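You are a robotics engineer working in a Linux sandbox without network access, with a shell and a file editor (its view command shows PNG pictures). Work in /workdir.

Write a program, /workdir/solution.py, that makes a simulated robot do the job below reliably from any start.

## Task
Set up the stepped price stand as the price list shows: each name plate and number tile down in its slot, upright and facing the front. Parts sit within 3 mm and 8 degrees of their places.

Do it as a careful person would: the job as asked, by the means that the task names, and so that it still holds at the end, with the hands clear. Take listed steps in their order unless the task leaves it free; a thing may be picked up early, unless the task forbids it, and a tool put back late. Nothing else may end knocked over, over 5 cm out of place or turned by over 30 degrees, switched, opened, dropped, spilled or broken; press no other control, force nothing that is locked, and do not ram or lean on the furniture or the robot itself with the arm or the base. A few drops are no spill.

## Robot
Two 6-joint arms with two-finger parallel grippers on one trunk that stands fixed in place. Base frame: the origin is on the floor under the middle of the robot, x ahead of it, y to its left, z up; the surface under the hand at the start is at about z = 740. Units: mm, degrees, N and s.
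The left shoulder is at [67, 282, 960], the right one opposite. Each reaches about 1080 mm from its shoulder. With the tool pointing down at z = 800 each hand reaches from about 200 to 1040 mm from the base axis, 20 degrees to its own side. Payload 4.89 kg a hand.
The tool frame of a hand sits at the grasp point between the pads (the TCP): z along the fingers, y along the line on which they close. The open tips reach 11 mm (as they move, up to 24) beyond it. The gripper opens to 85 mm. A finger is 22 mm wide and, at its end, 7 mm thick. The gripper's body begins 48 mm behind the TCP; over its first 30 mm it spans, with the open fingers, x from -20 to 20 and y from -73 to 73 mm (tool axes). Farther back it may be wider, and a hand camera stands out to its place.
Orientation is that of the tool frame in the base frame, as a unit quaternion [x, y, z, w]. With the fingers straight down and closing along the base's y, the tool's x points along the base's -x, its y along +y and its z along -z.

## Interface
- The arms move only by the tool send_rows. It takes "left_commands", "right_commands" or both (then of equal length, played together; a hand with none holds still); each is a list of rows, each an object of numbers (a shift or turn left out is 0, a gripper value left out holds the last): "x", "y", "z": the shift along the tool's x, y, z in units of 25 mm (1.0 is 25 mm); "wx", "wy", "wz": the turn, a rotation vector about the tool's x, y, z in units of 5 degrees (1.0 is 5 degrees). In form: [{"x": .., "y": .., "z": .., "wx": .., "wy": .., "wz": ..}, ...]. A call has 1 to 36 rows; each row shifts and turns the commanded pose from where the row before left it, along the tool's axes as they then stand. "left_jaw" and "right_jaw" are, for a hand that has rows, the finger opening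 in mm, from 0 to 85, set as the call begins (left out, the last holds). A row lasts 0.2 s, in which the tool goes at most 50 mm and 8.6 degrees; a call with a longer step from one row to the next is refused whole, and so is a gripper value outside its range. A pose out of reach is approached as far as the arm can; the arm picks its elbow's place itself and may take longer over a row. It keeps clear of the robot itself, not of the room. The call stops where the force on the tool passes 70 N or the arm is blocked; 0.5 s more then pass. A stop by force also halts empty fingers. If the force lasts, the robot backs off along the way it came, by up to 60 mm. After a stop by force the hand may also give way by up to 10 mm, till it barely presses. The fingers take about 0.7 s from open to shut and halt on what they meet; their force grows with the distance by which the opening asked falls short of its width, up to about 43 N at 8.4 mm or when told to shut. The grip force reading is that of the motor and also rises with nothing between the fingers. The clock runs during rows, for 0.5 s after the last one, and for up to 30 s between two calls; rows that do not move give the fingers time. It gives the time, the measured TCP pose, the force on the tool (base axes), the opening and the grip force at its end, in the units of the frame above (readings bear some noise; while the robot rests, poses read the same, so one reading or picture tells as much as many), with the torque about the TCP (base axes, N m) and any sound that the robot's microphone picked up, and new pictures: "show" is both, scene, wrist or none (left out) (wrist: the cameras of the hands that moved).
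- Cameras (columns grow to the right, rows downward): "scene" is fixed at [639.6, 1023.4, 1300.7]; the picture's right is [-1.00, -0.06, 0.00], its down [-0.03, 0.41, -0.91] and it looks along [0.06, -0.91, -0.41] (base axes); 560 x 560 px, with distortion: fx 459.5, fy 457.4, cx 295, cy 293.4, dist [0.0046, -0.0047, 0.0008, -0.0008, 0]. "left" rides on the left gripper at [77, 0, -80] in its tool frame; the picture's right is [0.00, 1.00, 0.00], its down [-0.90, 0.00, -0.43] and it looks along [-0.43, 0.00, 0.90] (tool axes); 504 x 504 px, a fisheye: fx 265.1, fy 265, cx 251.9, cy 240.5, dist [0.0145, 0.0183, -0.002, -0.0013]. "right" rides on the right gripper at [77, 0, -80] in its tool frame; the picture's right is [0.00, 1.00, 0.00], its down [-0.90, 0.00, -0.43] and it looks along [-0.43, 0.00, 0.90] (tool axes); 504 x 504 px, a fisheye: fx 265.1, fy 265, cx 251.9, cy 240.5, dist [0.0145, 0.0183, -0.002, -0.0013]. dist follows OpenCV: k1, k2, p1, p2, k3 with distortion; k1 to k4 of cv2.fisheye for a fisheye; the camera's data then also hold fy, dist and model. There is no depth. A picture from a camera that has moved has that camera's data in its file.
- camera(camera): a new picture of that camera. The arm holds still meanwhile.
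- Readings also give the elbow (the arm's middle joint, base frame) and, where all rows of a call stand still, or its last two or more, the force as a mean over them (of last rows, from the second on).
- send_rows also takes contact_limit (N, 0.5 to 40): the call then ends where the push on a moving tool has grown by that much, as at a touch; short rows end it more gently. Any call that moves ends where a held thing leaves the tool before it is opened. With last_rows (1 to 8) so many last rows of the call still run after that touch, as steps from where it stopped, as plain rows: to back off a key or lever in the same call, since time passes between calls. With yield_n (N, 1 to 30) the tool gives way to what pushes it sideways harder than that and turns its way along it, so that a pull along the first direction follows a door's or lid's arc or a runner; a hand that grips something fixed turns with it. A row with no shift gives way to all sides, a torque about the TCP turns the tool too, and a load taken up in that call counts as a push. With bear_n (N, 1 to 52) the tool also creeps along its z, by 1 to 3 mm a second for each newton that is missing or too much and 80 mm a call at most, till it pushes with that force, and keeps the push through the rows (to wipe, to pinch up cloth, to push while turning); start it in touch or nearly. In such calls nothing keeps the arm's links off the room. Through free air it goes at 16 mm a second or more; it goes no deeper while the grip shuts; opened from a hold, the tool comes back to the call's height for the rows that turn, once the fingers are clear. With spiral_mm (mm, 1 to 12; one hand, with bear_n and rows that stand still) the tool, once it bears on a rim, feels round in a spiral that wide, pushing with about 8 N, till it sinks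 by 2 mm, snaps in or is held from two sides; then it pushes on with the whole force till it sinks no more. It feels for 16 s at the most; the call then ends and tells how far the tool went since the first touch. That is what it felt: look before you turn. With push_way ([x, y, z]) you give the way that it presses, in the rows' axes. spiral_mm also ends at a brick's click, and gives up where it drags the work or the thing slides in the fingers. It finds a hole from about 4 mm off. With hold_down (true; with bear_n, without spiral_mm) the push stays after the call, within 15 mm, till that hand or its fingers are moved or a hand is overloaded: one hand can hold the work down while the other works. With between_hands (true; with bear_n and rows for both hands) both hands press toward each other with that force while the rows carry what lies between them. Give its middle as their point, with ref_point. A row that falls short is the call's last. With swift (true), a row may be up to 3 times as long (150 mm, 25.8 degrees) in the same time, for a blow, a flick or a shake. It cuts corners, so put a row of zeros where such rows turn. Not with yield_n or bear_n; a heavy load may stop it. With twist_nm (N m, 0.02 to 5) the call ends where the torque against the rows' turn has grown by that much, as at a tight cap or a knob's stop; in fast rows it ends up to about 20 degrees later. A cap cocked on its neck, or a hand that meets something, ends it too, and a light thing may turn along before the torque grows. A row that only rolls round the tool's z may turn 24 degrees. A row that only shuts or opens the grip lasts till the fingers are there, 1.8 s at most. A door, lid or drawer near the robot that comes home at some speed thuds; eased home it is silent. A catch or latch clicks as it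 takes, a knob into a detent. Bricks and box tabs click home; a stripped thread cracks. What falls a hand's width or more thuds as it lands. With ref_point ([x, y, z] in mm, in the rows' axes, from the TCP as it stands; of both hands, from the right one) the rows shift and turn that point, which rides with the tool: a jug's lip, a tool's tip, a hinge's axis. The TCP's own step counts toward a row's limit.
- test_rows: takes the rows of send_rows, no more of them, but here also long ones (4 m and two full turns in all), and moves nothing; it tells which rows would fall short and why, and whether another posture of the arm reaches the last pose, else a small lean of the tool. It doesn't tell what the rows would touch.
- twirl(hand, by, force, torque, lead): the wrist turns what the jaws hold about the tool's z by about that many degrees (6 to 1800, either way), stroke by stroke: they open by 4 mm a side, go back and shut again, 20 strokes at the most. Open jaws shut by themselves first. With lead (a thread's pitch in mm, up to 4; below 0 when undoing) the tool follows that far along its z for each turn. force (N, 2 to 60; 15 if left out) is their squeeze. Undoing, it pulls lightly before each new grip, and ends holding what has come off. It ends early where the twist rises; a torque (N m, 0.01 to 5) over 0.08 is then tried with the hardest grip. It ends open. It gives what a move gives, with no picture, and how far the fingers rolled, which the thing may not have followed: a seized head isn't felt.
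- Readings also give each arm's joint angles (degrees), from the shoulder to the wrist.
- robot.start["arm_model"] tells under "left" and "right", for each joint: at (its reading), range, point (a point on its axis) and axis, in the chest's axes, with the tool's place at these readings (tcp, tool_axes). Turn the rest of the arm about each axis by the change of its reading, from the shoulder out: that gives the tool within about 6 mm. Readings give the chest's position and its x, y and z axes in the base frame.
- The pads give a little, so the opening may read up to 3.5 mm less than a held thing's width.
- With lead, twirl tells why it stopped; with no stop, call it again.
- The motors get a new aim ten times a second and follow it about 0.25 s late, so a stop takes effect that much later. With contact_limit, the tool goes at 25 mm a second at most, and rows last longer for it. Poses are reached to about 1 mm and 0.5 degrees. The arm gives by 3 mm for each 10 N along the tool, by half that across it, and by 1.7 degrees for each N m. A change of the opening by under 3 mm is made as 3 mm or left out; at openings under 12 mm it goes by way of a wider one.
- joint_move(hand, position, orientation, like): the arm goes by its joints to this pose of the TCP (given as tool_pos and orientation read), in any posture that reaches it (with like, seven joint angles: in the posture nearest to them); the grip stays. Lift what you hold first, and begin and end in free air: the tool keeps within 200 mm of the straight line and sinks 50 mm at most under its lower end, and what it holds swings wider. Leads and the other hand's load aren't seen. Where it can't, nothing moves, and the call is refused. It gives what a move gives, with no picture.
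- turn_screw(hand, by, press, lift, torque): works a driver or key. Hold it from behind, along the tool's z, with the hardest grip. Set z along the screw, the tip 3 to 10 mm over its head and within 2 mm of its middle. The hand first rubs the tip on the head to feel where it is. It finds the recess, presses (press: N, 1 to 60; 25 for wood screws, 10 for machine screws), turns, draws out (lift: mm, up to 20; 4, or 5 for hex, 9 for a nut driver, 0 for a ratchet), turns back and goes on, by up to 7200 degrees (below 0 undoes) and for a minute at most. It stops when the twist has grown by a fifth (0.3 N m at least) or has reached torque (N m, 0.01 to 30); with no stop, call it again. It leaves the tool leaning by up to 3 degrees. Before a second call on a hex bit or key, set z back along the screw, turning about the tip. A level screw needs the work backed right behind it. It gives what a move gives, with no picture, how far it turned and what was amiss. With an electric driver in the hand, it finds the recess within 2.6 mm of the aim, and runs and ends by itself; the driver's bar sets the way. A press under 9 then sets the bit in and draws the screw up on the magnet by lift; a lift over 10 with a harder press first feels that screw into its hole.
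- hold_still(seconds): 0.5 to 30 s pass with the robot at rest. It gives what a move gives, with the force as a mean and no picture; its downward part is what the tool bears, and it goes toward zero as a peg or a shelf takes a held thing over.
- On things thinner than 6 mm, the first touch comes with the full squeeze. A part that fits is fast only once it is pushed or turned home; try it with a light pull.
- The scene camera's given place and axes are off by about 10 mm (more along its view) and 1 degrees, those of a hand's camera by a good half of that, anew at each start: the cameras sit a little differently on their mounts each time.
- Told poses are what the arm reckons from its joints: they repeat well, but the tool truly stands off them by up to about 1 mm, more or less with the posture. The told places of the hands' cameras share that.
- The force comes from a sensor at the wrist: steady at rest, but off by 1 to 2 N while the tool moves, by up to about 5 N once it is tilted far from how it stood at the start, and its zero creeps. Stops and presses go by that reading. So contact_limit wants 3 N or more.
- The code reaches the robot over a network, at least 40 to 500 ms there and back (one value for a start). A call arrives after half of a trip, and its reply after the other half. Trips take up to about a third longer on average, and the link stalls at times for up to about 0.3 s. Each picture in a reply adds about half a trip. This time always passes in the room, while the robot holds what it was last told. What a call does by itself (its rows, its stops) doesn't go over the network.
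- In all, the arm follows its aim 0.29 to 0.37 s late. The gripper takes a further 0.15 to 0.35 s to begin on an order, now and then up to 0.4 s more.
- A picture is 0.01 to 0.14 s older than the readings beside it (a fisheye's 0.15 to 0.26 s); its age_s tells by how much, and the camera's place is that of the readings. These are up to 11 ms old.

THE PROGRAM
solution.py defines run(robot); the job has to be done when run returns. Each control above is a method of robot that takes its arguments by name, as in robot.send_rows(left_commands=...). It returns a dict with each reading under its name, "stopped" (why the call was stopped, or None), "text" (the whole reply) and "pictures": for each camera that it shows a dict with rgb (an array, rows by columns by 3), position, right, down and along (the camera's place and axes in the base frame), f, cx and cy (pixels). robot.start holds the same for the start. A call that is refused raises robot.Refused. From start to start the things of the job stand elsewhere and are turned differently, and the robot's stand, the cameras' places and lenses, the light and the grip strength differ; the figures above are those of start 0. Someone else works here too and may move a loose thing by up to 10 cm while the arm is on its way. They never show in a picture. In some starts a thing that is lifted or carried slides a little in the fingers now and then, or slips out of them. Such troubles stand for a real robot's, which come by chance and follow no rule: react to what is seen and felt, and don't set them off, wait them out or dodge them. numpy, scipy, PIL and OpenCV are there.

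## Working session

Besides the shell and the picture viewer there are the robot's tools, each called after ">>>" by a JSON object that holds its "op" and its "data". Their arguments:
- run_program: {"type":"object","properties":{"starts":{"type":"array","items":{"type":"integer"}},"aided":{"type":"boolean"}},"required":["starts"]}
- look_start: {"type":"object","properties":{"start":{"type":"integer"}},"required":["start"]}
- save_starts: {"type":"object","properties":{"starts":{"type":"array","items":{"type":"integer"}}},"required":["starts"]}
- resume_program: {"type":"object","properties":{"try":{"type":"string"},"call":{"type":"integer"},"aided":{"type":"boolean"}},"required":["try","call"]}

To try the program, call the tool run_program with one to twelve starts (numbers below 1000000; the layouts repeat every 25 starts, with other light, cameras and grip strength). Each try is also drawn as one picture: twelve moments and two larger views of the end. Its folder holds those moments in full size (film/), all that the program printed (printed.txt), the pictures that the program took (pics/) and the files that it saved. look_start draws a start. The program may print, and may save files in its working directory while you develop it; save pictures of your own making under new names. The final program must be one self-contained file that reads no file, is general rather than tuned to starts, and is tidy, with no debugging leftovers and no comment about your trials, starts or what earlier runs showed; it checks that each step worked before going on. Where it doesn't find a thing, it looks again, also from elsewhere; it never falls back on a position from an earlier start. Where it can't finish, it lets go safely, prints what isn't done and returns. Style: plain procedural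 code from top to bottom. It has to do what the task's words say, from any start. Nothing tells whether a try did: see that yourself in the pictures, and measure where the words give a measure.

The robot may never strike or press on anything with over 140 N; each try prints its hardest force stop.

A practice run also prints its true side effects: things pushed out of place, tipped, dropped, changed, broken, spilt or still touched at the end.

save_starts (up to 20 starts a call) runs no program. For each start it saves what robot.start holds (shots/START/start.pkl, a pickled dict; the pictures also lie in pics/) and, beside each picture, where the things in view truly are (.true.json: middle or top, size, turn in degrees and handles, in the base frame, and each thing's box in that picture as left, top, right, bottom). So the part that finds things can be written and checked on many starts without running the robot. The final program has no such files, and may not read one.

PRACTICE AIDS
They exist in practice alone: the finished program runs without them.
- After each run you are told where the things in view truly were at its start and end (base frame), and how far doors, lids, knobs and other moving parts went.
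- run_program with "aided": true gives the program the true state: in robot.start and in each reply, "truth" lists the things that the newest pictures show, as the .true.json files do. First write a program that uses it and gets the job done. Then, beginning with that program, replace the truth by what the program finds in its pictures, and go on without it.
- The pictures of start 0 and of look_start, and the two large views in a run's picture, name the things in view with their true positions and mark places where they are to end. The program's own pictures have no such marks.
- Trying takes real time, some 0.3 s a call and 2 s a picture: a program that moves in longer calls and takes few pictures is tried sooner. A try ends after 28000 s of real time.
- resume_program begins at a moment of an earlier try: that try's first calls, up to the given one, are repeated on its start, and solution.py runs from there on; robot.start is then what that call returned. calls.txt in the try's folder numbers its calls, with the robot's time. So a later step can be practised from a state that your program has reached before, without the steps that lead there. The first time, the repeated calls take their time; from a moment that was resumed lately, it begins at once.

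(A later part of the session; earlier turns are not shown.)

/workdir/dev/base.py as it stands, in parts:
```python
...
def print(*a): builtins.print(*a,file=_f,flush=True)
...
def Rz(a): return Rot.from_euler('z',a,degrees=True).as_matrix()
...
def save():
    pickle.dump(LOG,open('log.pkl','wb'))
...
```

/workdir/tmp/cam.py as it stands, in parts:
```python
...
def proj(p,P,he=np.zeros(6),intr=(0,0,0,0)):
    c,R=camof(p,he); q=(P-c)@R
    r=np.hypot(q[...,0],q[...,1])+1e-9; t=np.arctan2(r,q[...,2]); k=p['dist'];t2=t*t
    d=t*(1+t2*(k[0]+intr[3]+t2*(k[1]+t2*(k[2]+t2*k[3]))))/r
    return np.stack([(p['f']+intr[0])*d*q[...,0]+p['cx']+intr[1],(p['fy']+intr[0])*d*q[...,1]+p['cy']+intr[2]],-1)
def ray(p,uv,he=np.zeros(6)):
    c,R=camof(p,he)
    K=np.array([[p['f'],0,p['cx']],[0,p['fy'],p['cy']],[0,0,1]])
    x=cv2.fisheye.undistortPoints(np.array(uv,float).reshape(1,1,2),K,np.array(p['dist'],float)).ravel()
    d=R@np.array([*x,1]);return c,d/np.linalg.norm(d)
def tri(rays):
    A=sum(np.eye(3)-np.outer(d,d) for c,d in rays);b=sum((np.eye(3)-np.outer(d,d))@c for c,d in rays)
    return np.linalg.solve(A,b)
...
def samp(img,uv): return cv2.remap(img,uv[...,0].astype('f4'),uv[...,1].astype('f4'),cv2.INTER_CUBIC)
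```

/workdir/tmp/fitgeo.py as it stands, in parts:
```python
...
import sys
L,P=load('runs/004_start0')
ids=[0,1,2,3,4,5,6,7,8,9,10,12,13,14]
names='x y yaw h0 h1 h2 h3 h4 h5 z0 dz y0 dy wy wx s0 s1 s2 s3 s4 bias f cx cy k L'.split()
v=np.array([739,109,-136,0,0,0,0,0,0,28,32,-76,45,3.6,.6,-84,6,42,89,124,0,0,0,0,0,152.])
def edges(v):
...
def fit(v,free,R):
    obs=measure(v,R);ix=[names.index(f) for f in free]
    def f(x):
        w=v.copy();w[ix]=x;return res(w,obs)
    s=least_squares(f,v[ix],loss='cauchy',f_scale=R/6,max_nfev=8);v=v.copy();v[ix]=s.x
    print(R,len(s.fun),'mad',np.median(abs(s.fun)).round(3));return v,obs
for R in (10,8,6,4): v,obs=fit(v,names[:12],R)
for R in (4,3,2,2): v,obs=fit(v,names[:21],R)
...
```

View /workdir/tmp/a.png

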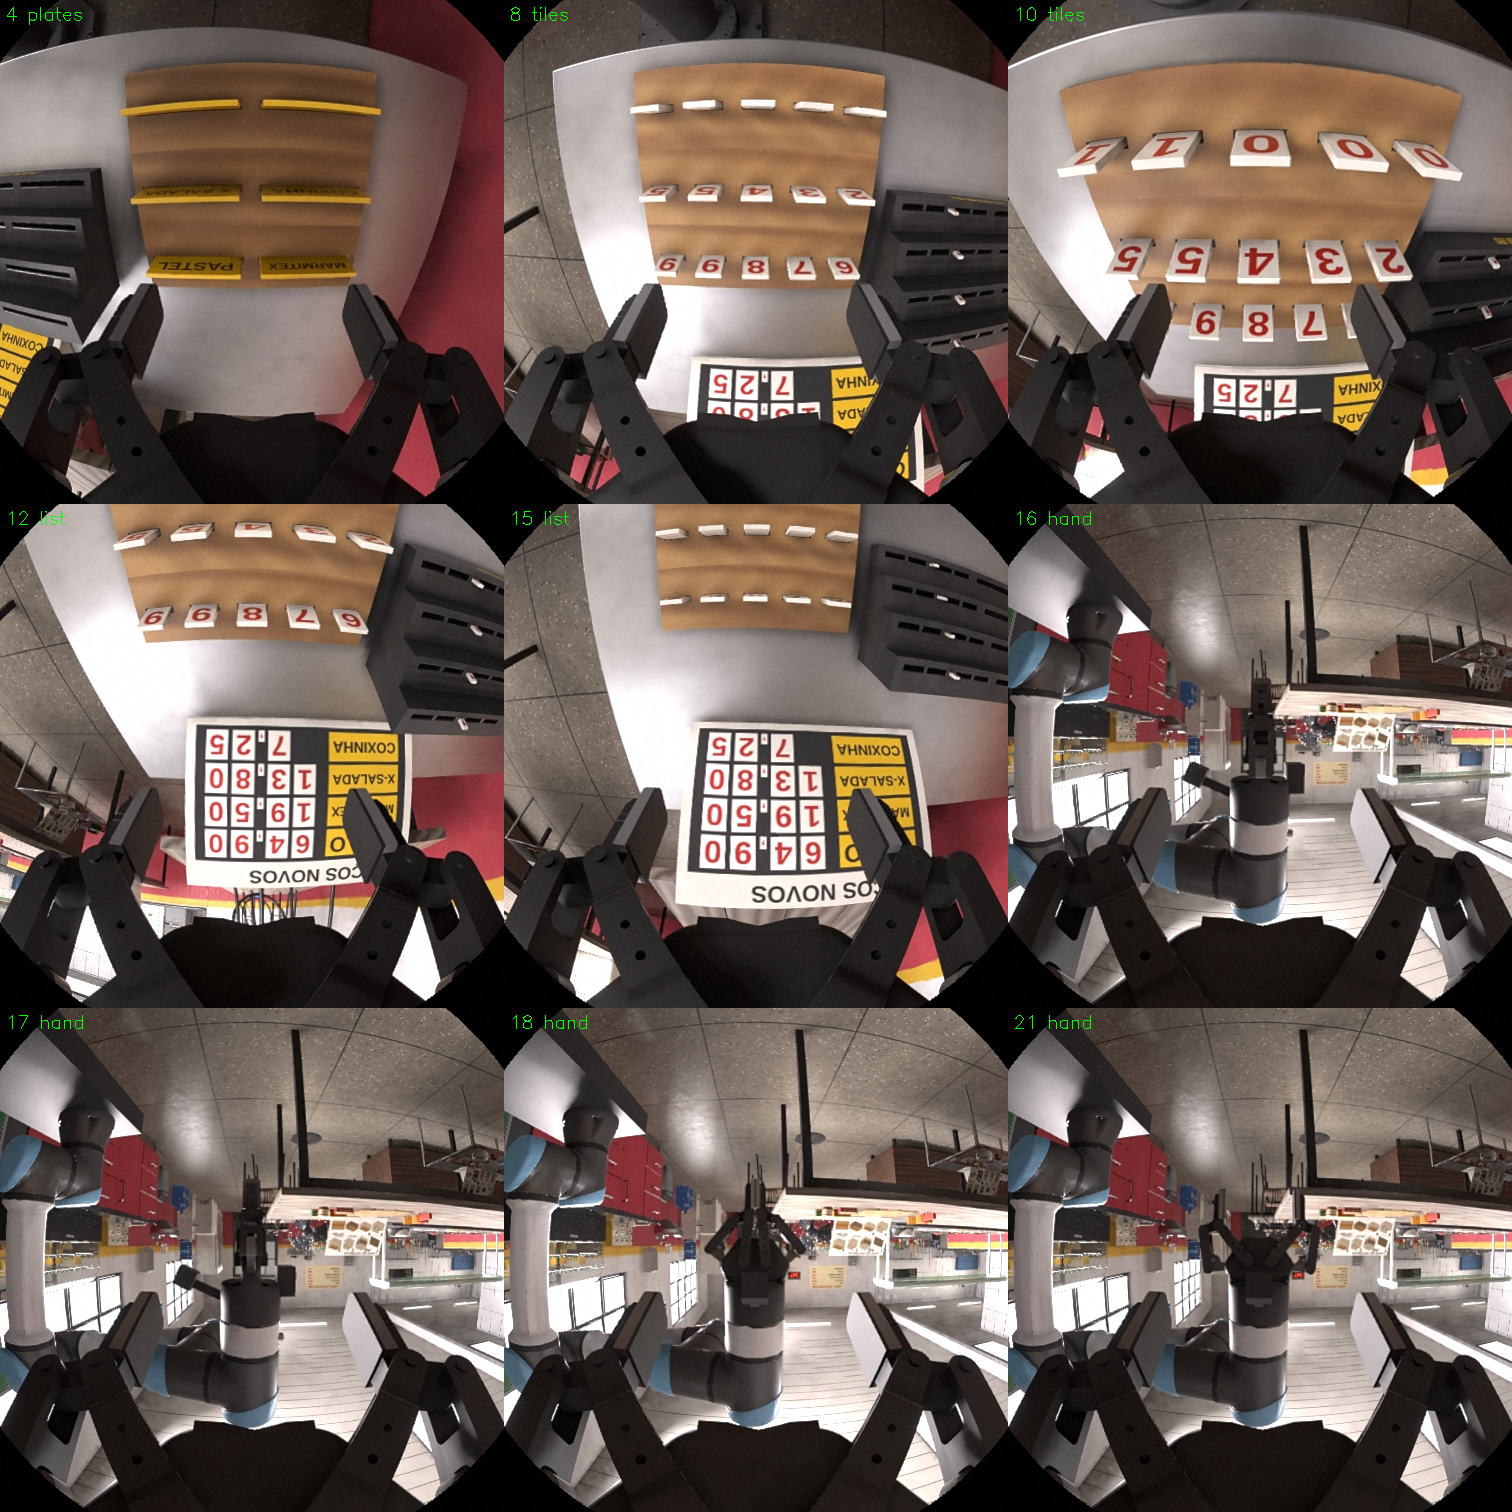

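```bash
cd /workdir; python3 - <<'E'
s=open('tmp/fitgeo.py').read()
s=s[:s.index('for R in (10,8,6,4)')].replace('004_start0','008_start21').replace('ids=[0,1,2,3,4,5,6,7,8,9,10,12,13,14]','ids=[0,1,2,3]').replace('739,109,-136,0,0,0,0,0,0,28,32,-76,45,3.6,.6,-84,6,42,89,124,0','517,533,-90,0,0,0,0,0,0,27,32,-77.5,45,3.7,.8,-84.5,5.5,41.5,89.5,125.5,-.26').replace('<290','<275').replace('<420','<400')
s+='''
for R in (10,8,6,4,3,2): v,obs=fit(v,names[:9],R)
print(v[:9].round(2));he=v[3:9]
cs={'bl':((394,732),(907,737)),'br':((196,725),(701,728)),'tr':((195,860),(687,870))}
# panel corners seen in two views
Q={}
for k,(a,b) in cs.items():
    Q[k]=tri([ray(P[12],(a[0],a[1]-504),he),ray(P[15],(b[0]-504,b[1]-504),he)]);print(k,Q[k])
up=Q['tr']-Q['br'];print(np.linalg.norm(up),np.degrees(np.arcsin(up[2]/np.linalg.norm(up))))
def grid(p,o,ex,ey,xr,yr,res,gain=1,st=20):
    xs,ys=np.meshgrid(np.arange(*xr,res),np.arange(yr[1],yr[0],-res))
    im=np.clip(samp(p['rgb'],proj(p,o+xs[...,None]*ex+ys[...,None]*ey,he))*float(gain),0,255).astype('u1')
    for x in range(xr[0],xr[1],st):
        cv2.putText(im,str(x),(int((x-xr[0])/res)-8,12),0,.33,(0,255,0))
        for y in range(yr[0],yr[1],st): cv2.circle(im,(int((x-xr[0])/res),int((yr[1]-y)/res)),1,(0,255,0),-1)
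    for y in range(yr[0],yr[1],st): cv2.putText(im,str(y),(2,int((yr[1]-y)/res)+4),0,.33,(0,255,0))
    return im
out=[]
for i,ax in ((17,0),(18,1),(21,1)):
    r=L[i][3];R=Rot.from_quat(r['right_orientation']).as_matrix()
    out.append(grid(P[i],np.array(r['right_tool_pos']),R[:,ax],-R[:,2],(-120,120),(-40,320),.45,2.2))
cv2.imwrite('tmp/a.png',np.hstack(out)[:,:,::-1])
out=[]
for i,c,y in ((8,[429,219,758],-90),(4,[440.6,874,758],-86)):
    A=Rz(y);out.append(grid(P[i],np.array(c),A[:,0],A[:,1],(-160,160),(-160,160),.6))
up/=np.linalg.norm(up);ex=np.cross(up,[0,0,1]);ex/=np.linalg.norm(ex)
out.append(grid(P[15],Q['br'],ex,up,(-360,40),(-40,280),.6))
cv2.imwrite('tmp/b.png',np.hstack(out)[:,:,::-1])
np.save('tmp/he8.npy',he)
for i in range(0,16,3):
    r=L[i][3];R=Rot.from_quat(r['left_orientation']).as_matrix();print((R.T@(P[i]['position']-r['left_tool_pos'])).round(2),(R.T@P[i]['along']).round(4))
'''
open('tmp/t4.py','w').write(s)
E
python3 tmp/t4.py
```

```text
10 1381 mad 1.376
8 1445 mad 0.401
6 1481 mad 0.33
4 1500 mad 0.326
3 1510 mad 0.325
2 1509 mad 0.316
[ 5.1763e+02  5.3284e+02 -9.0190e+01  2.6000e-01  2.6000e+00 -4.0000e-01
 -5.1000e-01 -1.1000e-01  1.9000e-01]
bl [744.61210474 495.576945   763.43891624]
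br [733.70610442 124.70627785 756.79680171]
tr [845.88881176 120.71703959 961.79824489]
233.72305311335492 61.29600002845033
[ 7.642e+01  6.000e-02 -7.966e+01] [-4.306e-01  2.000e-04  9.025e-01]
[ 76.62   0.38 -79.56] [-0.4301 -0.0014  0.9028]
[ 76.91   0.13 -79.42] [-4.312e-01 -9.000e-04  9.023e-01]
[ 76.9   -0.48 -79.3 ] [-0.4304 -0.0017  0.9027]
[ 76.88   0.08 -79.41] [-4.314e-01  4.000e-04  9.021e-01]
[ 76.82   0.37 -79.83] [-4.319e-01 -2.000e-04  9.019e-01]
```

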